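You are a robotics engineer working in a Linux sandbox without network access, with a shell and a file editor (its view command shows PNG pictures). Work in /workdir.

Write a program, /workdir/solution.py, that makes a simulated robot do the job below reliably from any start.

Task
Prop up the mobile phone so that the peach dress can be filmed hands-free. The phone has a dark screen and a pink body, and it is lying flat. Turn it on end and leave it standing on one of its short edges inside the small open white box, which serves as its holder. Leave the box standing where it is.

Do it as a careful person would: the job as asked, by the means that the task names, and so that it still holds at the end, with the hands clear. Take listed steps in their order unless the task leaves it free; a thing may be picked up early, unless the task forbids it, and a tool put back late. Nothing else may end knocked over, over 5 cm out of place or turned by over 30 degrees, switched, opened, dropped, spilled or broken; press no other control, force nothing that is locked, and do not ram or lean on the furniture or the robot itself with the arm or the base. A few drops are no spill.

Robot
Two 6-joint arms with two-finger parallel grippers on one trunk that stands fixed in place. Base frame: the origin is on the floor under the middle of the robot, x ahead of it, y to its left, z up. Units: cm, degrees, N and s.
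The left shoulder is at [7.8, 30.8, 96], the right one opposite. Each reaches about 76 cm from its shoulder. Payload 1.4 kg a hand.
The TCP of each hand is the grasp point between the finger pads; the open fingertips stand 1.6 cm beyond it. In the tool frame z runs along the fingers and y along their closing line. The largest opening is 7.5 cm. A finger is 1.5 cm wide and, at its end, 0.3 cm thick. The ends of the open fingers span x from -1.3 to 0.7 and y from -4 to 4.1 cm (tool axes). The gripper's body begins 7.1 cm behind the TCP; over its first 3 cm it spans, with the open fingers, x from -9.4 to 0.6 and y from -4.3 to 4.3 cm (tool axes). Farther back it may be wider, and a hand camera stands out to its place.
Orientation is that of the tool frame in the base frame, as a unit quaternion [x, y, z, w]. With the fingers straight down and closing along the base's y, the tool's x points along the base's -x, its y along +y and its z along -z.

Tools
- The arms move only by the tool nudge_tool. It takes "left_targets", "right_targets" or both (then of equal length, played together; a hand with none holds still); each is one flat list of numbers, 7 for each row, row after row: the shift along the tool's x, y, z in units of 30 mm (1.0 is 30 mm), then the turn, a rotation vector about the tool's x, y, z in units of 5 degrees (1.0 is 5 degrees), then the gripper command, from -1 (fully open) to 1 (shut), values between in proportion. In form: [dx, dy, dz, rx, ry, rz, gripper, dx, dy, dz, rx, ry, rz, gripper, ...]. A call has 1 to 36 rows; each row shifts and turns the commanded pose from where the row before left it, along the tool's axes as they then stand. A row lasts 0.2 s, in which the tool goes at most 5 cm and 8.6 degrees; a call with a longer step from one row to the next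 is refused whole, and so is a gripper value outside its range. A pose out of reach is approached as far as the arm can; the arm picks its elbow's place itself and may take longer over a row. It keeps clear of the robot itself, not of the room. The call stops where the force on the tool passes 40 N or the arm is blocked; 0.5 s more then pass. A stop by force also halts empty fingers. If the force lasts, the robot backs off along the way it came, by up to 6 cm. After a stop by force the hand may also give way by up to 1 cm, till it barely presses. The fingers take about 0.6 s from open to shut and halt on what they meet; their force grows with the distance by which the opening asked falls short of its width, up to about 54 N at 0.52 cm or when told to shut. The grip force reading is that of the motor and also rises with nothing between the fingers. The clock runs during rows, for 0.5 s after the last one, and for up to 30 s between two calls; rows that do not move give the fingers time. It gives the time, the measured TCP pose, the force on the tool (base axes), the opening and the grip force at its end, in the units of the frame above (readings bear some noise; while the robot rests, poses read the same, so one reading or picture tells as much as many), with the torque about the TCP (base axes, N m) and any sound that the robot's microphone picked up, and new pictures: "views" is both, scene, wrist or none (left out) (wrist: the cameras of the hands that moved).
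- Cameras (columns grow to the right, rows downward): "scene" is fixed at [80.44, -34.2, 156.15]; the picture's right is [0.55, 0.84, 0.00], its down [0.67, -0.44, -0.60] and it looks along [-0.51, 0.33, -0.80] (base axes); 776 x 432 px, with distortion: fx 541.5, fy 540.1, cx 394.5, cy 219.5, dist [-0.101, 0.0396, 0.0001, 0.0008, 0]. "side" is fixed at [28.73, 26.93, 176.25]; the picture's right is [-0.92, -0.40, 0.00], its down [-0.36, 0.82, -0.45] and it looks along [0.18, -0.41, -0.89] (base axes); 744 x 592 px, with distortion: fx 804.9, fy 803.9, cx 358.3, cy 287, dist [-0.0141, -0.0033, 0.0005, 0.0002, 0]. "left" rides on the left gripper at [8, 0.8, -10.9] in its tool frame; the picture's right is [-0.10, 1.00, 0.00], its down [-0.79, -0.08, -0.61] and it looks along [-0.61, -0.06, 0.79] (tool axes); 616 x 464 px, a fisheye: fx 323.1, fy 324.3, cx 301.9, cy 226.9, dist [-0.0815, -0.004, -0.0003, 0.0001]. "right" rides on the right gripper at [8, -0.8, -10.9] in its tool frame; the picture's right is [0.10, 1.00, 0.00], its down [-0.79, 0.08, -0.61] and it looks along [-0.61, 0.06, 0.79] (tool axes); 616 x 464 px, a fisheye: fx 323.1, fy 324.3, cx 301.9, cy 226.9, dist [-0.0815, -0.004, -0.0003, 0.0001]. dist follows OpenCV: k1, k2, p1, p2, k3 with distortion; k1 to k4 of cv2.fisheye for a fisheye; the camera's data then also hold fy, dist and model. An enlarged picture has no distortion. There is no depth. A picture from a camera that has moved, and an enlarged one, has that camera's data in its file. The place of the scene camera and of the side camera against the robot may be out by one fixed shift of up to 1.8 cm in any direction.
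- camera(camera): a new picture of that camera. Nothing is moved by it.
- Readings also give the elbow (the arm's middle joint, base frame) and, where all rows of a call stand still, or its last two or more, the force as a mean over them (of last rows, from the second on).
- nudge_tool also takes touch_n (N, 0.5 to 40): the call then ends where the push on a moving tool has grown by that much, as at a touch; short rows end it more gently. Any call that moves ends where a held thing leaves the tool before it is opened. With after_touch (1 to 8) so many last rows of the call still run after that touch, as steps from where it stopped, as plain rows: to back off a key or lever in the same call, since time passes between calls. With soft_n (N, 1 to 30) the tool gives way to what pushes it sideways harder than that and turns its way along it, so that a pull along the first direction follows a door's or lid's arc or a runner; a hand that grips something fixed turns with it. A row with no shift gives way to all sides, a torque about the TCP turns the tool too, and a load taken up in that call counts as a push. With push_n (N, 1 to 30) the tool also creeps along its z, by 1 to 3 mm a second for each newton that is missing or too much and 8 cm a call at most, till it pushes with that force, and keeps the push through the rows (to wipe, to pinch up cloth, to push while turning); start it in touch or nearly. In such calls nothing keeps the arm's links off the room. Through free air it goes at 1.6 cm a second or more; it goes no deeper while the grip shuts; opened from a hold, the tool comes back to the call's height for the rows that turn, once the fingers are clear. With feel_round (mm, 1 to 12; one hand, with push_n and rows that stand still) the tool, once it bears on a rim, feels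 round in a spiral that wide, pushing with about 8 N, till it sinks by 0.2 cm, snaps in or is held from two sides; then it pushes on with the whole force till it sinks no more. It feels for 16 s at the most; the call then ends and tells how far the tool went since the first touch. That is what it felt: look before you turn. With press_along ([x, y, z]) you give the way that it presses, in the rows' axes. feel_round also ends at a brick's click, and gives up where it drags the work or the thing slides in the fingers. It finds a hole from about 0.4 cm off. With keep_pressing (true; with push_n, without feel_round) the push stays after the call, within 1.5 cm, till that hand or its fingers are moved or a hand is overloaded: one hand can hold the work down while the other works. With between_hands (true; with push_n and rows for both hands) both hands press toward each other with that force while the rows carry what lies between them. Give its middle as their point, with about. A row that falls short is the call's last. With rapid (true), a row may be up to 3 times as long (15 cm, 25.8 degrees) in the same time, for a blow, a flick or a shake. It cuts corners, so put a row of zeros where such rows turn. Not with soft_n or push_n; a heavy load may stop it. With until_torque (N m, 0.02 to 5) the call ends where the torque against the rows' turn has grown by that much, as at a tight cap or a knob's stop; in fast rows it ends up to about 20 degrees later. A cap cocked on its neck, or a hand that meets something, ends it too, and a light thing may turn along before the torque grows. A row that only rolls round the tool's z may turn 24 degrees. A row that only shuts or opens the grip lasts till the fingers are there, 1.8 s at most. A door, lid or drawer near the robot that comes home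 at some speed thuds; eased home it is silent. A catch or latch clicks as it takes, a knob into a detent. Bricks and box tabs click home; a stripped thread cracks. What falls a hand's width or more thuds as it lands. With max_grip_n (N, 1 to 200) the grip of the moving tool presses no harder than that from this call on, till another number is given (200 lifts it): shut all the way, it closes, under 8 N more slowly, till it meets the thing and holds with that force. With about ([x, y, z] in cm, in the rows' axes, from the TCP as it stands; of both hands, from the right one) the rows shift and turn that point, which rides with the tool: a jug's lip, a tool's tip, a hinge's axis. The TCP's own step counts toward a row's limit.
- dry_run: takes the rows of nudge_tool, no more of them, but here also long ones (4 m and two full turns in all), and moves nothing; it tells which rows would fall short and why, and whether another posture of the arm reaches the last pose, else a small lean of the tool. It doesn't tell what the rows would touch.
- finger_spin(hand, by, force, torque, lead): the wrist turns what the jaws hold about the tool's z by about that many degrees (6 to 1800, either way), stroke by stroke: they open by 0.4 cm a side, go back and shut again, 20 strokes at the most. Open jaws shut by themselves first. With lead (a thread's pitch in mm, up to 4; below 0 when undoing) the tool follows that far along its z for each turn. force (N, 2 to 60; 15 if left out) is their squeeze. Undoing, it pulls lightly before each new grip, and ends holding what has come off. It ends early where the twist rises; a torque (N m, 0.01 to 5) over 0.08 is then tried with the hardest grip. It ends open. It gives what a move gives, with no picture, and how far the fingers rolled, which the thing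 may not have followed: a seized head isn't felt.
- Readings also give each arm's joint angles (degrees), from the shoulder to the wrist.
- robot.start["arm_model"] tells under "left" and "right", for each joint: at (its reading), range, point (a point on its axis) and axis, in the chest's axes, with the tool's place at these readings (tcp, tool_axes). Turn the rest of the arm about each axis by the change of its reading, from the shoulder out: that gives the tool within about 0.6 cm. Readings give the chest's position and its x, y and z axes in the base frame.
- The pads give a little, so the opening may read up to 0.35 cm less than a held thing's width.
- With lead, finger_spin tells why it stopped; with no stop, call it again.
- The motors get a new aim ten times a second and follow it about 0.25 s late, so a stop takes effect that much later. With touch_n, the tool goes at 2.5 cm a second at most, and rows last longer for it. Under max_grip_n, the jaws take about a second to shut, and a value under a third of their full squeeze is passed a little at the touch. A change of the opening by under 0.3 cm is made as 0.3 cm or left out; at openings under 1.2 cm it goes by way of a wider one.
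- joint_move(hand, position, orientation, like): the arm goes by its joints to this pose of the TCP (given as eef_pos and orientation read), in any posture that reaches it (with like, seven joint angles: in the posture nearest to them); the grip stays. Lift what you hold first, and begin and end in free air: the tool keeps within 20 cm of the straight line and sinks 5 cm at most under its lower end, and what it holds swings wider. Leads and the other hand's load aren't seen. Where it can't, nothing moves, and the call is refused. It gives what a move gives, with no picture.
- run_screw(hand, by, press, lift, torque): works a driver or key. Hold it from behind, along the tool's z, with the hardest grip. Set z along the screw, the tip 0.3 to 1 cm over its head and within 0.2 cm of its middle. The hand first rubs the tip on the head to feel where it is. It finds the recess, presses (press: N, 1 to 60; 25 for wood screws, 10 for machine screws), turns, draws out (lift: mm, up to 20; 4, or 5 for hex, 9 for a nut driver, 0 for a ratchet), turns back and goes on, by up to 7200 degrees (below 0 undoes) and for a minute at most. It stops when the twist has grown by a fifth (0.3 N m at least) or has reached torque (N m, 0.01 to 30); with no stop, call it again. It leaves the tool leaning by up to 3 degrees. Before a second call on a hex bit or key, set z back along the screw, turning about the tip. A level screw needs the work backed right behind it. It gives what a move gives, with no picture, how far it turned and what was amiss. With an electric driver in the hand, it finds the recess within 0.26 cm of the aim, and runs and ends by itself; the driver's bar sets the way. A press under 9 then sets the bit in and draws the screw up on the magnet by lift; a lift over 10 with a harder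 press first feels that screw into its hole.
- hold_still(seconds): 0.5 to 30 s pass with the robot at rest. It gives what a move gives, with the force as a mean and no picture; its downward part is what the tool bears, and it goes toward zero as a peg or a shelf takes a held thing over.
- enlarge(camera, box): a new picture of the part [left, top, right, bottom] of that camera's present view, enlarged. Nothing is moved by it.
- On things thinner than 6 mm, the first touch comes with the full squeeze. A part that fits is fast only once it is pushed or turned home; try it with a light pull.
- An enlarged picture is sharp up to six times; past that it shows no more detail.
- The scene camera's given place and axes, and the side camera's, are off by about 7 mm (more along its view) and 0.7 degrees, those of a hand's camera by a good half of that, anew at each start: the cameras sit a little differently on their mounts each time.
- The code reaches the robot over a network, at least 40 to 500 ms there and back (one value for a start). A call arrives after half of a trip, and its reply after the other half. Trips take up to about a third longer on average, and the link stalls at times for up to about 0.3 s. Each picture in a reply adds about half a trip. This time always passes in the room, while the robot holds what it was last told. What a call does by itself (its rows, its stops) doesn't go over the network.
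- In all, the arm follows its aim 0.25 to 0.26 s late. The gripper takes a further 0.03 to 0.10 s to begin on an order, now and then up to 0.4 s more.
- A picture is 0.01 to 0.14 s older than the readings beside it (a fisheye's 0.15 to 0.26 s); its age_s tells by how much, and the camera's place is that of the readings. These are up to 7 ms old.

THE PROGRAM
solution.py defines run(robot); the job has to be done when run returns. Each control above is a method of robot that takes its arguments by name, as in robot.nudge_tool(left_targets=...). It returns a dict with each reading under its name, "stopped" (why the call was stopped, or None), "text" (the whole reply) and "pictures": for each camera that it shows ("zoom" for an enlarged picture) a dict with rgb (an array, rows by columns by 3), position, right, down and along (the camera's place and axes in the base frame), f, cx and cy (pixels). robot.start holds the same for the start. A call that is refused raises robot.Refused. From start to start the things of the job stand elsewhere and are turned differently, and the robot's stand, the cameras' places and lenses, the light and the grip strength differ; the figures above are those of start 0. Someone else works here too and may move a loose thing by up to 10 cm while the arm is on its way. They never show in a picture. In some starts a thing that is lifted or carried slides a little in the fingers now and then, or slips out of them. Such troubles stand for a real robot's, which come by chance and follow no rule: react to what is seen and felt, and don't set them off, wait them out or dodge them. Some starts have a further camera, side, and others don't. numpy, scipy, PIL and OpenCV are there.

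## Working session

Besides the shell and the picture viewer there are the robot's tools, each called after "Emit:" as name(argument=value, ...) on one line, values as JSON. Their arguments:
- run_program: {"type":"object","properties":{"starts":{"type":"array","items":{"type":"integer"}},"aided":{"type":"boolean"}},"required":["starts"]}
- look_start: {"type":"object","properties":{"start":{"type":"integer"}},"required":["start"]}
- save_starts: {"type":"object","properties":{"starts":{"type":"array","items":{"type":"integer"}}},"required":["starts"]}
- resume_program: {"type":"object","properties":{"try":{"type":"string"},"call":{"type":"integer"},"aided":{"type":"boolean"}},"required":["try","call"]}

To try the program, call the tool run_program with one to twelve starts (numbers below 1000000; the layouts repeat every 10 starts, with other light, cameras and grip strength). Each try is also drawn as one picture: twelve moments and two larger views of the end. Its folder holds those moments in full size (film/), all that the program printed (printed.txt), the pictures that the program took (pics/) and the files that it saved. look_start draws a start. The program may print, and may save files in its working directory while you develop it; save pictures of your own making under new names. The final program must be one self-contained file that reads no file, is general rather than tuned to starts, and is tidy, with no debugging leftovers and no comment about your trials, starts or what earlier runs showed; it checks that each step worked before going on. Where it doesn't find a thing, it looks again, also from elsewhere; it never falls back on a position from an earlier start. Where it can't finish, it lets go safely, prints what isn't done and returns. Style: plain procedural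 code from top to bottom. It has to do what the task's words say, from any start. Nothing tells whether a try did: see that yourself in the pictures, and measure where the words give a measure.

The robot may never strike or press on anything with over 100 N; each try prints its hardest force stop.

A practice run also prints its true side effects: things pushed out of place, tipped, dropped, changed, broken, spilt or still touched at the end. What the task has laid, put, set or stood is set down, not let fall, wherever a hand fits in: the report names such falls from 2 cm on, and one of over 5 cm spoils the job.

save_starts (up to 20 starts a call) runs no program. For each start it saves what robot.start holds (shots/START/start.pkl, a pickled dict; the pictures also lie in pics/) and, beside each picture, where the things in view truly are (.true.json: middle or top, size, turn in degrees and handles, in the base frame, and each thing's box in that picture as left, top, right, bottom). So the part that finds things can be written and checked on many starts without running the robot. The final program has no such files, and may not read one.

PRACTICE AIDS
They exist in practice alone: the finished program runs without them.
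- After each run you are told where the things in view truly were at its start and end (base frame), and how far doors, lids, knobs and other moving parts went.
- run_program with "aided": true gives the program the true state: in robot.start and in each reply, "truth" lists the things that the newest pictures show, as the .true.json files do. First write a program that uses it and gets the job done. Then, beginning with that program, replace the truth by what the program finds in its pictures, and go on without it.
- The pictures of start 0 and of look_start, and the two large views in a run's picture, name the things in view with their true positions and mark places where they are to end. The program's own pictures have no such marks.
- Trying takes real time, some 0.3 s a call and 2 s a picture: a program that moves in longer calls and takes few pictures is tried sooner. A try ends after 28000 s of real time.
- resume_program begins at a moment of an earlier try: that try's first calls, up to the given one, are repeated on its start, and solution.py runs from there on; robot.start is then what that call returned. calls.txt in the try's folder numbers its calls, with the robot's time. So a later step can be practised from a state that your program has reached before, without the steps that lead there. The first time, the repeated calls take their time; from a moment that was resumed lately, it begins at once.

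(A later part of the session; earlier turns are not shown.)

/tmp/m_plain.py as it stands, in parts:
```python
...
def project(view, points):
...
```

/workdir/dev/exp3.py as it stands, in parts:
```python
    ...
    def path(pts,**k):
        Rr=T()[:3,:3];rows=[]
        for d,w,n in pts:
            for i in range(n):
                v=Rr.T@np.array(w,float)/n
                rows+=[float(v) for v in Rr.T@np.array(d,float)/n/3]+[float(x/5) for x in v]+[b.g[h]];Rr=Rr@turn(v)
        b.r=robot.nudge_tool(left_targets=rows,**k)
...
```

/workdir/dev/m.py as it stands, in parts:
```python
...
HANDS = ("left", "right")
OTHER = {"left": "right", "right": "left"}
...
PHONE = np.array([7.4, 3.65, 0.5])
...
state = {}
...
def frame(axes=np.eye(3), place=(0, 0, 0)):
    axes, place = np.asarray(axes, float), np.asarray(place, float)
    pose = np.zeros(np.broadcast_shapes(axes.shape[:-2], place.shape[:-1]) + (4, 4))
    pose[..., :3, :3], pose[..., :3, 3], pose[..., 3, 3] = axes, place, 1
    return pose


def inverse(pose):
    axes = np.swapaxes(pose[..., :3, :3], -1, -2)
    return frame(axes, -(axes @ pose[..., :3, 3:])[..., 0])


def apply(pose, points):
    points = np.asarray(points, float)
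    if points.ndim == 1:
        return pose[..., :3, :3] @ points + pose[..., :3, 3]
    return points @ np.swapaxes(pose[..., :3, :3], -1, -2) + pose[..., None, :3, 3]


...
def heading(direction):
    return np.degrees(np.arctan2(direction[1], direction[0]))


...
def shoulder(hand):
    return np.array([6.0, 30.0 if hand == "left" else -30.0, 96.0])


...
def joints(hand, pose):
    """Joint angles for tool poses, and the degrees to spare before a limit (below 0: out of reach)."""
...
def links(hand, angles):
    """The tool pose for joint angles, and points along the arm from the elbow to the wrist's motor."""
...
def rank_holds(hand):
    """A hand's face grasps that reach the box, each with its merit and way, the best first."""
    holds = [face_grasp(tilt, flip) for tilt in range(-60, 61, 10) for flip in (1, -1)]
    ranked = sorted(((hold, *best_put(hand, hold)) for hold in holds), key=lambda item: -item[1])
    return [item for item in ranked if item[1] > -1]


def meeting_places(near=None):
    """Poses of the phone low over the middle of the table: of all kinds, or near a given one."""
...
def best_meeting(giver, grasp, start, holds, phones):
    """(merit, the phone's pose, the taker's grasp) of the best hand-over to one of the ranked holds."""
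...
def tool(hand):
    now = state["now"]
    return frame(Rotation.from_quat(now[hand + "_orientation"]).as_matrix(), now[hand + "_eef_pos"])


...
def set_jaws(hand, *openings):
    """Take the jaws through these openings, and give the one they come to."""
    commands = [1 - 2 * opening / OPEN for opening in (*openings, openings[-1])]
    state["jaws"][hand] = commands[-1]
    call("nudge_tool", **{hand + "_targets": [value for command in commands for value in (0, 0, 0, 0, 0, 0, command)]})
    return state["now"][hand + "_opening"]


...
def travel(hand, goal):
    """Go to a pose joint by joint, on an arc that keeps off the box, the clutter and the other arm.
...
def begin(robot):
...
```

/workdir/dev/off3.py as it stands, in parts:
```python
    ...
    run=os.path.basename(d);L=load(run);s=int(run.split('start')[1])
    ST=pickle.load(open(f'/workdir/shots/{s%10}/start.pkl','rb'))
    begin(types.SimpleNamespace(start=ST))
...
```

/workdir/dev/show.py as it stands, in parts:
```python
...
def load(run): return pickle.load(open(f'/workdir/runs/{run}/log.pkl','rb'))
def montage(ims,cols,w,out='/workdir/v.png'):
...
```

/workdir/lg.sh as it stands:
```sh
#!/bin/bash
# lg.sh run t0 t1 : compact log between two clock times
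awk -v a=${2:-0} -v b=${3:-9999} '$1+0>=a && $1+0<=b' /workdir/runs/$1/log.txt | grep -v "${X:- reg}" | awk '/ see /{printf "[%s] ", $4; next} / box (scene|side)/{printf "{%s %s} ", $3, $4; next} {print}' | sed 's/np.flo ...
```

Emit:
run_program(starts=[87,88,89,90,91,92,93,94,95,96,104,110])

```text
start 87: the program ran to its end; ended at 131 s after 84 calls; force stops 0; side effects: none; picture: runs/039_start87/film.png
truly, at the start (base frame, cm): phone middle [49.0, 6.0, 84.6], turned -90.0 degrees; small gift box top [48.8, -18.8, 80.3], turned 75.0 degrees; small gift box middle [48.8, -18.8, 84.8], turned 75.0 degrees; record key middle [49.0, 0.2, 85.2], slid to -0.0 (shut 0.0, open 0.2); glasses case lid middle [49.0, 6.0, 83.5], turned to -0.0 degrees (shut 0.0, open 105.0); glasses case middle [49.0, 6.0, 81.0], turned -90.0 degrees; tape dispenser middle [47.0, -41.0, 83.6], turned -90.0 degrees; polish dauber middle [67.0, -18.0, 83.7], turned -90.0 degrees; third bench drawer middle [55.8, -11.3, 67.3], slid to -0.0 (shut 0.0, open 34.0); polish lid middle [68.0, -9.0, 81.5], turned -90.0 degrees; second bench drawer middle [55.8, 39.2, 67.3], slid to 0.0 (shut 0.0, open 34.0); polish tin middle [68.0, -9.0, 80.8], turned -90.0 degrees
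truly, at the end (base frame, cm): phone middle [49.1, -19.5, 87.8], turned -108.0 degrees; small gift box top [48.8, -18.8, 80.3], turned 75.0 degrees; tape dispenser middle [47.0, -41.0, 83.6], turned -90.0 degrees; small gift box middle [48.8, -18.8, 84.8], turned 75.0 degrees; glasses case lid middle [49.1, 6.0, 83.5], turned to -0.0 degrees (shut 0.0, open 105.0); glasses case middle [49.1, 6.0, 81.0], turned -90.0 degrees; second bench drawer middle [55.8, 39.2, 67.3], slid to 0.0 (shut 0.0, open 34.0)
truly, parts that move: record key slides from 0 (shut) to 2 (open) mm: -0 at the start, -0 to -0 on the way, -0 at the end; glasses case lid turns from 0 (shut) to 105 (open) degrees: -0 at the start, -0 to -0 on the way, -0 at the end; third bench drawer slides from 0 (shut) to 340 (open) mm: -0 at the start, -0 to -0 on the way, -0 at the end; second bench drawer slides from 0 (shut) to 340 (open) mm: 0 at the start, 0 to 0 on the way, 0 at the end
The phone stands in the box.

start 88: the program ran to its end; ended at 150 s after 90 calls; force stops 0; side effects: none; picture: runs/039_start88/film.png
truly, at the start (base frame, cm): phone middle [54.0, 6.0, 84.6], turned -90.0 degrees; small gift box top [46.2, -22.1, 80.3], turned -3.0 degrees; small gift box middle [46.2, -22.1, 84.8], turned -3.0 degrees; tape dispenser middle [52.0, -41.0, 83.6], turned -90.0 degrees; record key middle [54.0, 0.2, 85.2], slid to -0.0 (shut 0.0, open 0.2); glasses case lid middle [54.0, 6.0, 83.5], turned to -0.0 degrees (shut 0.0, open 105.0); glasses case middle [54.0, 6.0, 81.0], turned -90.0 degrees; polish dauber middle [72.0, -18.0, 83.7], turned -90.0 degrees; third bench drawer middle [60.8, -11.3, 67.3], slid to -0.0 (shut 0.0, open 34.0)
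truly, at the end (base frame, cm): phone middle [44.7, -21.9, 87.8], turned -15.0 degrees; small gift box top [46.2, -22.1, 80.3], turned -4.0 degrees; small gift box middle [46.2, -22.1, 84.8], turned -4.0 degrees; tape dispenser middle [52.0, -41.0, 83.6], turned -90.0 degrees; glasses case lid middle [54.1, 6.1, 83.5], turned to -0.0 degrees (shut 0.0, open 105.0)
truly, parts that move: record key slides from 0 (shut) to 2 (open) mm: -0 at the start, -0 to -0 on the way, -0 at the end; glasses case lid turns from 0 (shut) to 105 (open) degrees: -0 at the start, -0 to -0 on the way, -0 at the end; third bench drawer slides from 0 (shut) to 340 (open) mm: -0 at the start, -0 to -0 on the way, -0 at the end; second bench drawer slides from 0 (shut) to 340 (open) mm: 0 at the start, 0 to 0 on the way, 0 at the end
The phone stands in the box.

start 89: the program ran to its end; ended at 155 s after 88 calls; force stops 0; side effects: none; picture: runs/039_start89/film.png
truly, at the start (base frame, cm): phone middle [49.0, 1.0, 84.6], turned -90.0 degrees; small gift box top [48.0, -16.5, 80.3], turned 113.0 degrees; small gift box middle [48.0, -16.5, 84.8], turned 113.0 degrees; record key middle [49.0, -4.8, 85.2], slid to -0.0 (shut 0.0, open 0.2); glasses case lid middle [49.0, 1.0, 83.5], turned to -0.0 degrees (shut 0.0, open 105.0); glasses case middle [49.0, 1.0, 81.0], turned -90.0 degrees; tape dispenser middle [47.0, -46.0, 83.6], turned -90.0 degrees; third bench drawer middle [55.8, -16.3, 67.3], slid to -0.0 (shut 0.0, open 34.0); polish dauber middle [67.0, -23.0, 83.7], turned -90.0 degrees; polish lid middle [68.0, -14.0, 81.5], turned -90.0 degrees; polish tin middle [68.0, -14.0, 80.8], turned -90.0 degrees
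truly, at the end (base frame, cm): phone middle [47.9, -15.5, 87.8], turned -83.0 degrees; small gift box top [48.0, -16.5, 80.3], turned 113.0 degrees; tape dispenser middle [47.0, -46.0, 83.6], turned -90.0 degrees; small gift box middle [48.0, -16.5, 84.8], turned 113.0 degrees; record key middle [48.2, -16.0, 82.0], slid to -0.0 (shut 0.0, open 0.2); second bench drawer middle [55.8, 34.2, 67.3], slid to 0.0 (shut 0.0, open 34.0)
truly, parts that move: record key slides from 0 (shut) to 2 (open) mm: -0 at the start, -0 to -0 on the way, -0 at the end; glasses case lid turns from 0 (shut) to 105 (open) degrees: -0 at the start, -0 to -0 on the way, -0 at the end; third bench drawer slides from 0 (shut) to 340 (open) mm: -0 at the start, -0 to -0 on the way, -0 at the end; second bench drawer slides from 0 (shut) to 340 (open) mm: 0 at the start, 0 to 0 on the way, 0 at the end
The phone stands in the box.

start 90: the program ran to its end; ended at 184 s after 96 calls; force stops 0; side effects: none; picture: runs/039_start90/film.png
truly, at the start (base frame, cm): phone middle [54.0, 6.0, 84.6], turned -90.0 degrees; small gift box top [44.9, -25.6, 80.3], turned -177.0 degrees; small gift box middle [44.9, -25.6, 84.8], turned -177.0 degrees; tape dispenser middle [52.0, -41.0, 83.6], turned -90.0 degrees; record key middle [54.0, 0.2, 85.2], slid to -0.0 (shut 0.0, open 0.2); glasses case lid middle [54.0, 6.0, 83.5], turned to -0.0 degrees (shut 0.0, open 105.0); glasses case middle [54.0, 6.0, 81.0], turned -90.0 degrees; polish dauber middle [72.0, -18.0, 83.7], turned -90.0 degrees
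truly, at the end (base frame, cm): phone middle [43.5, -26.1, 87.6], turned 8.0 degrees; small gift box top [44.8, -25.6, 80.3], turned -176.0 degrees; small gift box middle [44.8, -25.6, 84.8], turned -176.0 degrees; tape dispenser middle [52.0, -41.0, 83.6], turned -90.0 degrees; glasses case lid middle [54.1, 6.1, 83.5], turned to -0.0 degrees (shut 0.0, open 105.0)
truly, parts that move: record key slides from 0 (shut) to 2 (open) mm: -0 at the start, -0 to -0 on the way, -0 at the end; glasses case lid turns from 0 (shut) to 105 (open) degrees: -0 at the start, -0 to -0 on the way, -0 at the end; second bench drawer slides from 0 (shut) to 340 (open) mm: 0 at the start, 0 to 0 on the way, 0 at the end; third bench drawer slides from 0 (shut) to 340 (open) mm: -0 at the start, -0 to -0 on the way, -0 at the end
The phone stands in the box.

start 91: the program ran to its end; ended at 151 s after 84 calls; force stops 0; side effects: none; picture: runs/039_start91/film.png
truly, at the start (base frame, cm): phone middle [49.0, 1.0, 84.6], turned -90.0 degrees; small gift box top [40.9, -21.1, 80.3], turned 166.0 degrees; small gift box middle [40.9, -21.1, 84.8], turned 166.0 degrees; record key middle [49.0, -4.8, 85.2], slid to -0.0 (shut 0.0, open 0.2); glasses case lid middle [49.0, 1.0, 83.5], turned to -0.0 degrees (shut 0.0, open 105.0); glasses case middle [49.0, 1.0, 81.0], turned -90.0 degrees; tape dispenser middle [47.0, -46.0, 83.6], turned -90.0 degrees; second bench drawer middle [55.8, 34.2, 67.3], slid to 0.0 (shut 0.0, open 34.0); polish dauber middle [67.0, -23.0, 83.7], turned -90.0 degrees; third bench drawer middle [55.8, -16.3, 67.3], slid to -0.0 (shut 0.0, open 34.0); polish lid middle [68.0, -14.0, 81.5], turned -90.0 degrees
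truly, at the end (base frame, cm): phone middle [39.5, -21.7, 87.8], turned 0.0 degrees; small gift box top [40.8, -21.4, 80.3], turned 168.0 degrees; small gift box middle [40.8, -21.4, 84.8], turned 168.0 degrees; record key middle [39.9, -21.7, 81.9], slid to -0.0 (shut 0.0, open 0.2); tape dispenser middle [47.0, -46.0, 83.6], turned -90.0 degrees; second bench drawer middle [55.8, 34.2, 67.3], slid to 0.0 (shut 0.0, open 34.0)
truly, parts that move: record key slides from 0 (shut) to 2 (open) mm: -0 at the start, -0 to -0 on the way, -0 at the end; glasses case lid turns from 0 (shut) to 105 (open) degrees: -0 at the start, -0 to -0 on the way, -0 at the end; second bench drawer slides from 0 (shut) to 340 (open) mm: 0 at the start, 0 to 0 on the way, 0 at the end; third bench drawer slides from 0 (shut) to 340 (open) mm: -0 at the start, -0 to -0 on the way, -0 at the end
The phone stands in the box.

start 92: the program ran to its end; ended at 336 s after 203 calls; force stops 0; side effects: spectacle case was pushed out of place; picture: runs/039_start92/film.png
truly, at the start (base frame, cm): phone middle [54.0, 6.0, 84.6], turned -90.0 degrees; small gift box top [44.9, -18.2, 80.3], turned -76.0 degrees; small gift box middle [44.9, -18.2, 84.8], turned -76.0 degrees; tape dispenser middle [52.0, -41.0, 83.6], turned -90.0 degrees; record key middle [54.0, 0.2, 85.2], slid to -0.0 (shut 0.0, open 0.2); glasses case lid middle [54.0, 6.0, 83.5], turned to -0.0 degrees (shut 0.0, open 105.0); glasses case middle [54.0, 6.0, 81.0], turned -90.0 degrees; polish dauber middle [72.0, -18.0, 83.7], turned -90.0 degrees; third bench drawer middle [60.8, -11.3, 67.3], slid to -0.0 (shut 0.0, open 34.0)
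truly, at the end (base frame, cm): phone middle [45.4, -19.2, 87.8], turned -102.0 degrees; small gift box top [44.9, -18.2, 80.3], turned -76.0 degrees; small gift box middle [44.9, -18.2, 84.8], turned -76.0 degrees; tape dispenser middle [52.0, -41.0, 83.6], turned -90.0 degrees; record key middle [45.3, -18.6, 82.0], slid to -0.0 (shut 0.0, open 0.2)
truly, parts that move: record key slides from 0 (shut) to 2 (open) mm: -0 at the start, -0 to -0 on the way, -0 at the end; glasses case lid turns from 0 (shut) to 105 (open) degrees: -0 at the start, -0 to -0 on the way, -0 at the end; third bench drawer slides from 0 (shut) to 340 (open) mm: -0 at the start, -0 to -0 on the way, -0 at the end; second bench drawer slides from 0 (shut) to 340 (open) mm: 0 at the start, 0 to 0 on the way, 0 at the end
failed at 48
failed at 134
failed at 184
The phone stands in the box.

start 93: the program ran to its end; ended at 141 s after 90 calls; force stops 0; side effects: none; picture: runs/039_start93/film.png
truly, at the start (base frame, cm): phone middle [54.0, 11.0, 84.6], turned -90.0 degrees; small gift box top [52.6, -9.2, 80.3], turned -81.0 degrees; small gift box middle [52.6, -9.2, 84.8], turned -81.0 degrees; record key middle [54.0, 5.2, 85.2], slid to -0.0 (shut 0.0, open 0.2); tape dispenser middle [52.0, -36.0, 83.6], turned -90.0 degrees; glasses case lid middle [54.0, 11.0, 83.5], turned to -0.0 degrees (shut 0.0, open 105.0); glasses case middle [54.0, 11.0, 81.0], turned -90.0 degrees
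truly, at the end (base frame, cm): phone middle [53.3, -10.4, 87.8], turned 110.0 degrees; small gift box top [52.6, -9.2, 80.3], turned -81.0 degrees; tape dispenser middle [52.0, -36.0, 83.6], turned -90.0 degrees; glasses case lid middle [54.0, 11.0, 83.5], turned to -0.0 degrees (shut 0.0, open 105.0); small gift box middle [52.6, -9.2, 84.8], turned -81.0 degrees; glasses case middle [54.0, 11.0, 81.0], turned -90.0 degrees; record key middle [53.2, -9.8, 82.0], slid to -0.0 (shut 0.0, open 0.2)
truly, parts that move: record key slides from 0 (shut) to 2 (open) mm: -0 at the start, -0 to -0 on the way, -0 at the end; glasses case lid turns from 0 (shut) to 105 (open) degrees: -0 at the start, -0 to -0 on the way, -0 at the end; third bench drawer slides from 0 (shut) to 340 (open) mm: -0 at the start, -0 to -0 on the way, -0 at the end; second bench drawer slides from 0 (shut) to 340 (open) mm: 0 at the start, 0 to 0 on the way, 0 at the end
The phone stands in the box.

start 94: the program ran to its end; ended at 141 s after 89 calls; force stops 0; side effects: none; picture: runs/039_start94/film.png
truly, at the start (base frame, cm): phone middle [59.0, 11.0, 84.6], turned -90.0 degrees; small gift box middle [52.8, -6.4, 84.8], turned 109.0 degrees; record key middle [59.0, 5.2, 85.2], slid to -0.0 (shut 0.0, open 0.2); glasses case lid middle [59.0, 11.0, 83.5], turned to -0.0 degrees (shut 0.0, open 105.0); glasses case middle [59.0, 11.0, 81.0], turned -90.0 degrees; tape dispenser middle [57.0, -36.0, 83.6], turned -90.0 degrees
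truly, at the end (base frame, cm): phone middle [53.0, -4.7, 87.8], turned -72.0 degrees; tape dispenser middle [57.0, -36.0, 83.6], turned -90.0 degrees; small gift box middle [52.8, -6.4, 84.8], turned 109.0 degrees
truly, parts that move: record key slides from 0 (shut) to 2 (open) mm: -0 at the start, -0 to -0 on the way, -0 at the end; glasses case lid turns from 0 (shut) to 105 (open) degrees: -0 at the start, -0 to -0 on the way, -0 at the end; third bench drawer slides from 0 (shut) to 340 (open) mm: -0 at the start, -0 to -0 on the way, -0 at the end; second bench drawer slides from 0 (shut) to 340 (open) mm: 0 at the start, 0 to 0 on the way, 0 at the end
The phone stands in the box.

start 95: the program ran to its end; ended at 161 s after 83 calls; force stops 0; side effects: none; picture: runs/039_start95/film.png
truly, at the start (base frame, cm): phone middle [54.0, 11.0, 84.6], turned -90.0 degrees; small gift box top [47.6, -2.8, 80.3], turned 105.0 degrees; small gift box middle [47.6, -2.8, 84.8], turned 105.0 degrees; glasses case lid middle [54.0, 11.0, 83.5], turned to -0.0 degrees (shut 0.0, open 105.0); record key middle [54.0, 5.2, 85.2], slid to -0.0 (shut 0.0, open 0.2); glasses case middle [54.0, 11.0, 81.0], turned -90.0 degrees; tape dispenser middle [52.0, -36.0, 83.6], turned -90.0 degrees
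truly, at the end (base frame, cm): phone middle [48.4, -3.5, 87.8], turned 121.0 degrees; small gift box top [47.6, -2.8, 80.3], turned 105.0 degrees; tape dispenser middle [52.0, -36.0, 83.6], turned -90.0 degrees; glasses case lid middle [53.9, 11.0, 83.5], turned to -0.0 degrees (shut 0.0, open 105.0); glasses case middle [53.9, 11.0, 81.0], turned -90.0 degrees; small gift box middle [47.6, -2.8, 84.8], turned 105.0 degrees
truly, parts that move: glasses case lid turns from 0 (shut) to 105 (open) degrees: -0 at the start, -0 to -0 on the way, -0 at the end; record key slides from 0 (shut) to 2 (open) mm: -0 at the start, -0 to -0 on the way, -0 at the end; third bench drawer slides from 0 (shut) to 340 (open) mm: -0 at the start, -0 to -0 on the way, -0 at the end; second bench drawer slides from 0 (shut) to 340 (open) mm: 0 at the start, 0 to 0 on the way, 0 at the end
The phone stands in the box.

start 96: the program ran to its end; ended at 205 s after 131 calls; force stops 0; side effects: none; picture: runs/039_start96/film.png
truly, at the start (base frame, cm): phone middle [54.0, 1.0, 84.6], turned -90.0 degrees; small gift box top [49.1, -30.4, 80.3], turned 26.0 degrees; small gift box middle [49.1, -30.4, 84.8], turned 26.0 degrees; record key middle [54.0, -4.8, 85.2], slid to -0.0 (shut 0.0, open 0.2); tape dispenser middle [52.0, -46.0, 83.6], turned -90.0 degrees; glasses case lid middle [54.0, 1.0, 83.5], turned to -0.0 degrees (shut 0.0, open 105.0); glasses case middle [54.0, 1.0, 81.0], turned -90.0 degrees; polish dauber middle [72.0, -23.0, 83.7], turned -90.0 degrees; second bench drawer middle [60.8, 34.2, 67.3], slid to 0.0 (shut 0.0, open 34.0)
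truly, at the end (base frame, cm): phone middle [47.6, -31.7, 87.8], turned 26.0 degrees; small gift box top [49.1, -30.4, 80.3], turned 26.0 degrees; small gift box middle [49.1, -30.4, 84.8], turned 26.0 degrees; tape dispenser middle [52.0, -46.0, 83.6], turned -90.0 degrees
truly, parts that move: record key slides from 0 (shut) to 2 (open) mm: -0 at the start, -0 to -0 on the way, -0 at the end; glasses case lid turns from 0 (shut) to 105 (open) degrees: -0 at the start, -0 to -0 on the way, -0 at the end; second bench drawer slides from 0 (shut) to 340 (open) mm: 0 at the start, 0 to 0 on the way, 0 at the end; third bench drawer slides from 0 (shut) to 340 (open) mm: -0 at the start, -0 to -0 on the way, -0 at the end
failed at 40
The phone stands in the box.

start 104: the program ran to its end; ended at 136 s after 89 calls; force stops 0; side effects: none; picture: runs/039_start104/film.png
truly, at the start (base frame, cm): phone middle [59.0, 11.0, 84.6], turned -90.0 degrees; small gift box top [52.8, -6.4, 80.3], turned 109.0 degrees; small gift box middle [52.8, -6.4, 84.8], turned 109.0 degrees; record key middle [59.0, 5.2, 85.2], slid to -0.0 (shut 0.0, open 0.2); glasses case lid middle [59.0, 11.0, 83.5], turned to -0.0 degrees (shut 0.0, open 105.0); glasses case middle [59.0, 11.0, 81.0], turned -90.0 degrees; tape dispenser middle [57.0, -36.0, 83.6], turned -90.0 degrees
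truly, at the end (base frame, cm): phone middle [52.7, -5.1, 87.8], turned -79.0 degrees; small gift box top [52.8, -6.4, 80.3], turned 109.0 degrees; tape dispenser middle [57.0, -36.0, 83.6], turned -90.0 degrees; small gift box middle [52.8, -6.4, 84.8], turned 109.0 degrees
truly, parts that move: record key slides from 0 (shut) to 2 (open) mm: -0 at the start, -0 to -0 on the way, -0 at the end; glasses case lid turns from 0 (shut) to 105 (open) degrees: -0 at the start, -0 to -0 on the way, -0 at the end; second bench drawer slides from 0 (shut) to 340 (open) mm: 0 at the start, 0 to 0 on the way, 0 at the end; third bench drawer slides from 0 (shut) to 340 (open) mm: -0 at the start, -0 to -0 on the way, -0 at the end
The phone stands in the box.

start 110: the program ran to its end; ended at 149 s after 87 calls; force stops 0; side effects: none; picture: runs/039_start110/film.png
truly, at the start (base frame, cm): phone middle [54.0, 6.0, 84.6], turned -90.0 degrees; small gift box top [44.9, -25.6, 80.3], turned -177.0 degrees; small gift box middle [44.9, -25.6, 84.8], turned -177.0 degrees; tape dispenser middle [52.0, -41.0, 83.6], turned -90.0 degrees; record key middle [54.0, 0.2, 85.2], slid to -0.0 (shut 0.0, open 0.2); glasses case lid middle [54.0, 6.0, 83.5], turned to -0.0 degrees (shut 0.0, open 105.0); glasses case middle [54.0, 6.0, 81.0], turned -90.0 degrees; polish dauber middle [72.0, -18.0, 83.7], turned -90.0 degrees
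truly, at the end (base frame, cm): phone middle [43.5, -25.2, 87.8], turned -8.0 degrees; small gift box top [44.8, -25.6, 80.3], turned -177.0 degrees; small gift box middle [44.8, -25.6, 84.8], turned -177.0 degrees; record key middle [45.1, -25.4, 82.1], slid to -0.0 (shut 0.0, open 0.2); tape dispenser middle [52.0, -41.0, 83.6], turned -90.0 degrees; glasses case lid middle [54.0, 6.0, 83.5], turned to -0.0 degrees (shut 0.0, open 105.0)
truly, parts that move: record key slides from 0 (shut) to 2 (open) mm: -0 at the start, -0 to -0 on the way, -0 at the end; glasses case lid turns from 0 (shut) to 105 (open) degrees: -0 at the start, -0 to -0 on the way, -0 at the end; second bench drawer slides from 0 (shut) to 340 (open) mm: 0 at the start, 0 to 0 on the way, 0 at the end; third bench drawer slides from 0 (shut) to 340 (open) mm: -0 at the start, -0 to -0 on the way, -0 at the end
The phone stands in the box.
```

```bash
cd /workdir; X=' reg\|still\| box \| rel \|height\|travel\|mount\|roll' W=110 ./lg.sh 039_start92 0 250
```

```text
 0.0 phone scene 0.51 [53.39 5.73 84.02] [0. 0.01 1. ] 90.0 [0.8 0.09]
 0.0 phone side 0.55 [52.98 5.32 83.65] [-0. -0.01 1. ] 90.0 [0.72 0.04]
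 0.0 plan 0.2 left [-1. 0. 0.] [ 0.94 0. -0.34]
[0.45] 20.3 plan [-1. 0. 0.] [ 0.94 0. -0.34]
 20.3 tips [4.81 5.97 7.86] along -9.70 spare 42 [-2.0, 1.0, -1.2]
[0.51] 28.1 tips [0.42 2.02 4.44] along 0.21 spare 35 [-0.4, 0.8, 1.2]
[0.51] 30.1 tips [1.12 0.41 2.68] along -0.07 spare 39 [1.3, -0.2, 0.9]
[0.49] 32.6 tips [ 0.7 -0.95 1.39] along 0.23 spare 40 [0.3, 0.9, 1.3]
[0.47] 34.7 tips [ 0.76 -1.52 0.83] along 0.33 spare 41 [-1.0, -1.5, 1.9]
[0.49] 36.9 tips [ 0.09 -1.88 0.46] along 0.25 spare 38 [-5.6, 2.7, 0.3]
[0.47] 39.2 tips [ 0.18 -3.3 -1.04] along -0.05 spare 37 [-4.3, 1.3, 0.2]
[0.43] 41.8 tips [-0.04 -2.96 -1.39] along 0.04 spare 26 [-7.2, 2.8, -0.5]
 44.2 shut 7.26
 47.1 stopped left stopped in row 12 (left hand): the held thing left the tool; the commanded pose is now the 
 48.4 FAILED the phone could not be picked up
 55.3 phone scene 0.57 [55.15 5.47 84.04] [0.01 0.01 1. ] 91.0 [0.75 0.03]
 55.3 phone side 0.55 [54.74 5.06 83.63] [ 0. -0.01 1. ] 92.0 [0.7 0.04]
 55.3 plan -0.4 left [-1. 0. 0.] [ 0.94 0. -0.34]
[0.46] 73.7 plan [1. 0. 0.] [ 0.94 0. -0.34]
 73.7 tips [4.51 5.83 7.68] along -8.11 spare 40 [-4.4, 2.2, -0.3]
[0.52] 81.2 tips [0.26 1.8 4.26] along 0.33 spare 32 [-0.1, 0.7, 1.3]
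[0.50] 83.7 tips [1.16 0.31 2.55] along -0.02 spare 35 [3.8, -0.3, 1.3]
[0.49] 86.1 tips [ 0.52 -0.85 1.55] along 0.33 spare 37 [4.4, -3.0, 3.0]
[0.49] 88.1 tips [ 0.52 -0.85 1.56] along 0.33 spare 37 [-4.2, 1.2, 1.5]
[0.47] 92.6 plan [-1. 0. 0.] [ 0.79 0. -0.62]
 92.6 tips [3.31 5.35 6.5 ] along -10.65 spare 32 [-2.4, -0.7, -2.0]
[0.50] 99.7 tips [-0.04 2.93 4.68] along -0.38 spare 31 [0.0, 0.0, 2.1]
[0.48] 101.9 tips [1.05 0.86 2.27] along 0.02 spare 34 [-0.3, 1.3, 1.5]
[0.40] 104.4 tips [ 0.93 -0.73 0.72] along 0.15 spare 36 [0.4, -0.8, 1.9]
[0.41] 106.6 tips [ 0.93 -1.11 0.18] along 0.30 spare 32 [-6.6, 2.3, 0.8]
[0.44] 108.9 tips [ 0.6 -0.64 0.64] along 0.42 spare 26 [-6.6, 0.4, 0.4]
[0.44] 110.9 tips [ 0.05 -0.59 0.64] along 0.36 spare 22 [-6.8, 1.5, -0.1]
[0.45] 113.4 tips [ 0.02 -0.83 -0.36] along 0.11 spare 16 [-8.6, 2.2, -1.0]
[0.46] 115.2 tips [ 0.02 -0.87 -0.54] along 0.07 spare 15 [-8.1, 2.8, -0.2]
[0.45] 117.1 tips [ 0.02 -0.89 -0.6 ] along 0.04 spare 15 [-8.4, 2.5, 1.0]
[0.46] 118.9 tips [ 0.02 -0.89 -0.66] along 0.05 spare 14 [3.7, -2.6, 3.9]
121.3 shut 7.24
[0.42] 124.4 meeting 0.8 [50.86 10.11 94.06] 60.0 -1.0
132.3 stopped left stopped in row 13 (left hand): the held thing left the tool; the commanded pose is now the 
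133.5 FAILED the phone could not be passed to the other hand
139.5 phone scene 0.47 [45.49 8.21 79.98] [0. 0. 1.] 107.0 [1.04 0.01]
139.5 phone side 0.50 [45.05 7.8 79.62] [ 0. -0. 1.] 107.0 [0.59 0.05]
139.5 plan 1.2 left [-1. 0. 0.] [1. 0. 0.]
[0.44] 156.7 plan [-3. 0. 0.] [ 0.98 0. -0.17]
156.7 tips [ 4.2 9.27 10.37] along -10.86 spare 27 [-2.9, 3.1, -0.6]
[0.43] 164.7 tips [-0.03 1.88 3.56] along 0.47 spare 39 [0.6, 0.2, 2.0]
[0.40] 167.3 tips [1.18 0.21 1.56] along -0.15 spare 44 [2.8, -1.1, 1.5]
[0.39] 169.3 tips [ 1.04 -0.55 0.94] along 0.21 spare 46 [1.3, -0.6, 0.8]
[0.41] 171.5 tips [ 0.15 -0.42 1.07] along 0.39 spare 43 [-5.4, 2.2, 0.6]
[0.42] 173.3 tips [ 0.01 -0.47 0.98] along 0.41 spare 42 [-4.5, 4.0, -0.3]
[0.42] 175.9 tips [ 0.02 -0.81 -0.46] along 0.21 spare 31 [-5.7, 3.6, 0.2]
[0.45] 177.9 tips [ 0.02 -0.96 -0.94] along 0.08 spare 28 [-8.5, 4.3, -0.3]
179.8 shut 7.26
182.5 stopped left stopped in row 8 (left hand): the held thing left the tool; the commanded pose is now the m
183.8 FAILED the phone could not be picked up
190.5 phone scene 0.47 [45.33 8.55 79.99] [0. 0. 1.] 107.0 [1.05 0.01]
190.5 phone side 0.50 [44.89 8.14 79.63] [ 0. -0. 1.] 108.0 [0.66 0.03]
190.5 plan 1.2 left [-1. 0. 0.] [1. 0. 0.]
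[0.45] 208.0 plan [-1. 0. 0.] [1. 0. 0.]
208.0 tips [ 3.99 9.26 10.43] along -8.82 spare 27 [-1.1, 1.4, 0.1]
[0.45] 215.4 tips [0.23 2.04 3.64] along 0.59 spare 32 [0.4, 0.7, 1.8]
[0.44] 217.5 tips [1.04 0.78 2.2 ] along -0.08 spare 35 [-1.5, 2.0, 1.5]
[0.39] 219.9 tips [ 1.07 -0.79 0.63] along 0.09 spare 38 [0.5, -0.3, 1.7]
[0.41] 222.2 tips [ 0.71 -0.82 0.42] along 0.13 spare 35 [-6.1, 2.5, 0.9]
[0.44] 224.3 tips [-0. -0.78 0.52] along 0.19 spare 33 [-6.6, 3.0, -0.1]
[0.44] 226.9 tips [-0.01 -0.89 -0.47] along 0.14 spare 23 [-6.0, 2.6, -0.6]
[0.44] 229.0 tips [-0.01 -0.91 -0.92] along 0.09 spare 19 [-5.4, 2.7, 0.0]
230.8 shut 7.26
[0.46] 233.9 meeting 1.4 [51.91 10.81 96.8 ] -40.0 1.0
[0.49] 248.4 peeks [(2.9, 28, 0), (2.5, 20, 0), (2.0, 20, -20)]
```

View /workdir/runs/039_start92/film.png

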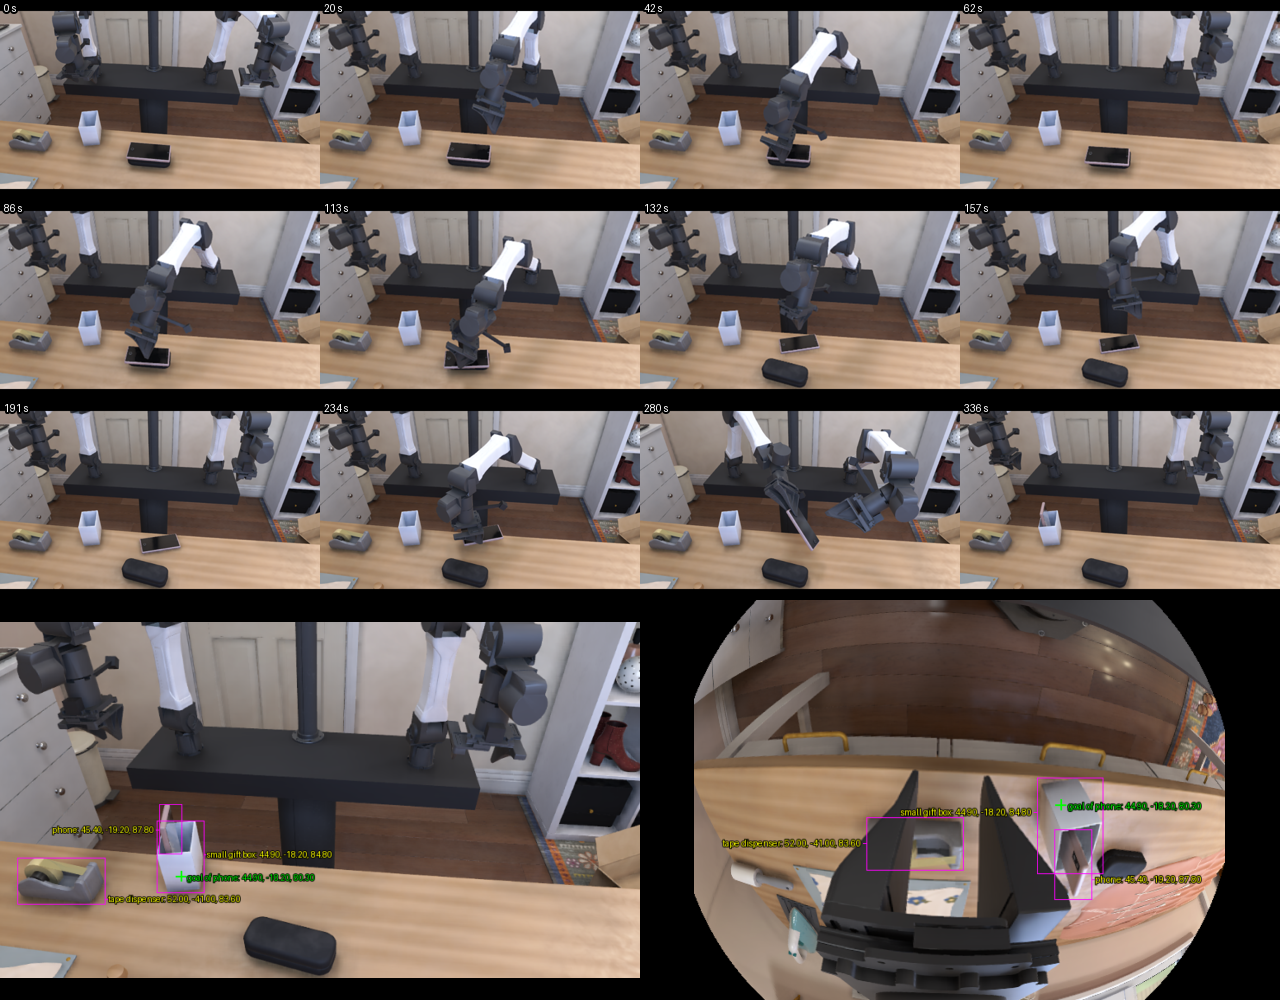

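```bash
cd /workdir/dev; python3 - <<'E'
from show import *
L=load('039_start92');ims=[]
for e in L:
    if e['cam']=='side' and 'dist' in e['pic'] and e['pic']['rgb'].shape[1]>700 and e['clock']<145 and e['pic'].get('dist') is not None:
        v=e['pic'];img=v['rgb'].copy()
        o=np.array([-1,-0.7,0])
        for dx in (0,):
            P=np.array([[54+sx*3.1+dx,6+sy*7.5,84] for sx,sy in ((1,1),(1,-1),(-1,-1),(-1,1))])+o
            cv2.polylines(img,[project(v,P).round().astype(np.int32)],True,(0,255,0),1)
        c=project(v,np.array([54,6,84.])).astype(int);img=img[max(c[1]-130,0):c[1]+130,max(c[0]-150,0):c[0]+150].copy()
        cv2.putText(img,'%.0fs'%e['clock'],(5,22),0,.7,(255,255,0),2);ims.append(img)
montage(ims,4,330)
E
```

```text
(no output)
```

View /workdir/v.png

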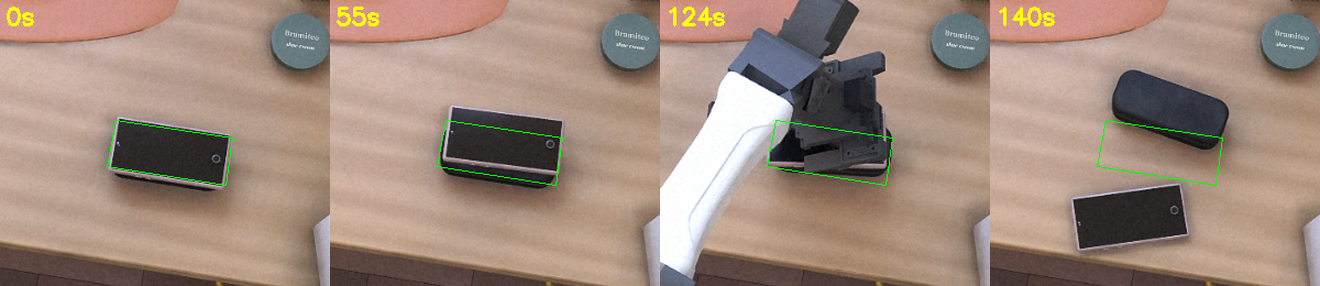

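```bash
cd /workdir/dev; cat > off4.py <<'E'
# offline: heights along the first carry
from show import *
import m,glob,os,sys,types
out=[]
m.log=lambda *a:out.append(' '.join(str(x) for x in a))
def put_tool(hh,p,op): state['now'].update({hh+'_eef_pos':p[:3,3],hh+'_orientation':Rotation.from_matrix(p[:3,:3]).as_quat(),hh+'_opening':op})
for d in sorted(sum([glob.glob('/workdir/runs/'+p) for p in sys.argv[1:]],[]),key=lambda d:d[-1]):
    run=os.path.basename(d);L=load(run);s=int(run.split('start')[1])
    ST=pickle.load(open(f'/workdir/shots/{s%10}/start.pkl','rb'))
    begin(types.SimpleNamespace(start=ST))
    i=next((i for i,e in enumerate(L) if e['cam'] in HANDS and e['grasps'][e['cam']] is not None),None)
    e=L[i];h=e['cam'];g=e['grasps'][h];pose=e['tools'][h];state['box']=e['box']
    rest=[x for x in L[:i] if x['cam']==h and x.get('fits')][-1]['fits'][0]['pose'];state['rest']=rest
    first=next(f['pose'] for x in L for f in x.get('fits',[]) if not f.get('box'))
    state['front']=first[0,3]-8
    put_tool(h,pose,7.25);state['grasps'][h]=g;t=OTHER[h];put_tool(t,frame(np.diag([-1,1,-1]),[27,1.25*shoulder(t)[1],101]),7.5)
    holds=rank_holds(t);me=best_meeting(h,g,pose,holds,meeting_places())[1]
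    mm,me,hold=best_meeting(h,g,pose,holds,np.r_[[me],meeting_places(me)])
    got=[];m.follow=lambda hand,poses,**k:got.append(np.array(poses))
    travel(h,me@g);ph=got[0]@inverse(g);arc=out[-1][7:]
    a,b=joints(h,pose)[0],joints(h,me@g)[0];di=links(h,a+np.linspace(0,1,9)[:,None]*(b-a))[0]@inverse(g)
    C=np.array(list(itertools.product((-1,1),(-1,1),(0,))))*PHONE
    f=lambda v:' '.join('%2.0f'%x for x in v);k=np.linspace(0,len(ph)-1,7).astype(int)
    print(run[9:],'%.1f'%mm,'%3.0f'%heading(-hold[:3,2]),arc[-11:],'rest %.1f'%rest[2,3],'| z',f(ph[k,2,3]-rest[2,3]),'| low',f(apply(ph[k],C)[...,2].min(1)-rest[2,3]),'| direct low',f(apply(di,C)[...,2].min(1)[::2]-rest[2,3]),'| dx',f(ph[k,0,3]-rest[0,3]))
E
python3 off4.py '037_*' '039_start92'
```

```text
80 -0.3  40 -1.1 3 0 27 rest 84.8 | z  5  6  7  8  9  9  9 | low  4  5  5  5  6  6  6 | direct low  4  3  2  3  6 | dx -2 -2 -2 -2 -2 -1  0
81 1.7 -40 -0.6 6 0 39 rest 85.1 | z  4  7  9 11 13 13 11 | low  4  6  7  9  9  8  5 | direct low  4  2  3  4  5 | dx -1 -2 -3 -3 -2 -1  1
82 1.0 -60 -0.6 6 0 43 rest 85.5 | z  5  7 10 12 14 14 12 | low  5  6  7  9  8  7  5 | direct low  4  2  3  3  5 | dx -1 -2 -5 -7 -6 -4 -3
92 0.8  60 -0.3 3 0 17 rest 85.7 | z  4  5  7  8  9  9  8 | low  4  5  6  7  7  7  6 | direct low  3  3  4  5  6 | dx -2 -3 -4 -5 -5 -6 -6
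83 0.9 -50 -1.3 6 0 43 rest 85.1 | z  4  6  8 10 13 13 12 | low  4  5  6  8  7  7  5 | direct low  4  0  2  3  5 | dx -1 -4 -7 -8 -7 -5 -2
84 -0.3  60 -0.6 6 0 22 rest 83.7 | z  4  6  9 11 12 11  9 | low  3  5  6  8  9  8  7 | direct low  2  1  2  4  7 | dx -3 -3 -4 -5 -5 -6 -6
85 0.9 -50 -0.6 6 0 43 rest 84.1 | z  4  6  9 12 14 14 13 | low  4  5  7  9  8  8  6 | direct low  3  2  3  3  6 | dx -3 -4 -7 -8 -7 -5 -3
86 1.6  40 -0.3 3 0 29 rest 84.6 | z  4  6  7  8  9  9  8 | low  4  5  6  7  6  6  6 | direct low  3  4  4  4  6 | dx -1 -1 -0  0  1  2  2
77 1.2 -30 -0.6 6 0 36 rest 85.0 | z  5  7  9 11 12 13 11 | low  5  6  8  9  9  8  5 | direct low  4  3  3  4  5 | dx -1 -2 -4 -6 -5 -4 -2
78 1.1 -60 -0.6 6 0 42 rest 85.3 | z  4  6  8 11 13 14 12 | low  4  5  7  8  7  7  5 | direct low  3  1  2  3  5 | dx -2 -4 -7 -9 -8 -5 -3
79 1.0  60 -0.3 3 0 23 rest 85.0 | z  6  7  8  9  9  9  8 | low  6  7  7  8  8  7  5 | direct low  5  5  5  5  5 | dx -0 -0 -0 -1 -1 -0 -0
```

```bash
cd /workdir; ls; wc -l src/*.py final.py solution.py; ls runs | tail -20
```

```text
__pycache__
brief.sh
build.sh
dev
final.py
force.sh
lg.sh
m_scene0.png
m_scene1.png
m_side0.png
m_side1.png
mkexp.sh
mksab.sh
pics
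runs
shots
solution.py
src
start0
summ.py
v.png
   105 src/a_geometry.py
   103 src/b_arm.py
   191 src/c_plan.py
   231 src/d_vision.py
    94 src/e_motion.py
   221 src/f_look.py
   319 src/g_task.py
    48 src/z_debug.py
  1230 final.py
  1312 solution.py
  3854 total
037_start80
037_start81
037_start82
037_start83
037_start84
037_start85
037_start86
038_start70
039_start104
039_start110
039_start87
039_start88
039_start89
039_start90
039_start91
039_start92
039_start93
039_start94
039_start95
039_start96
```

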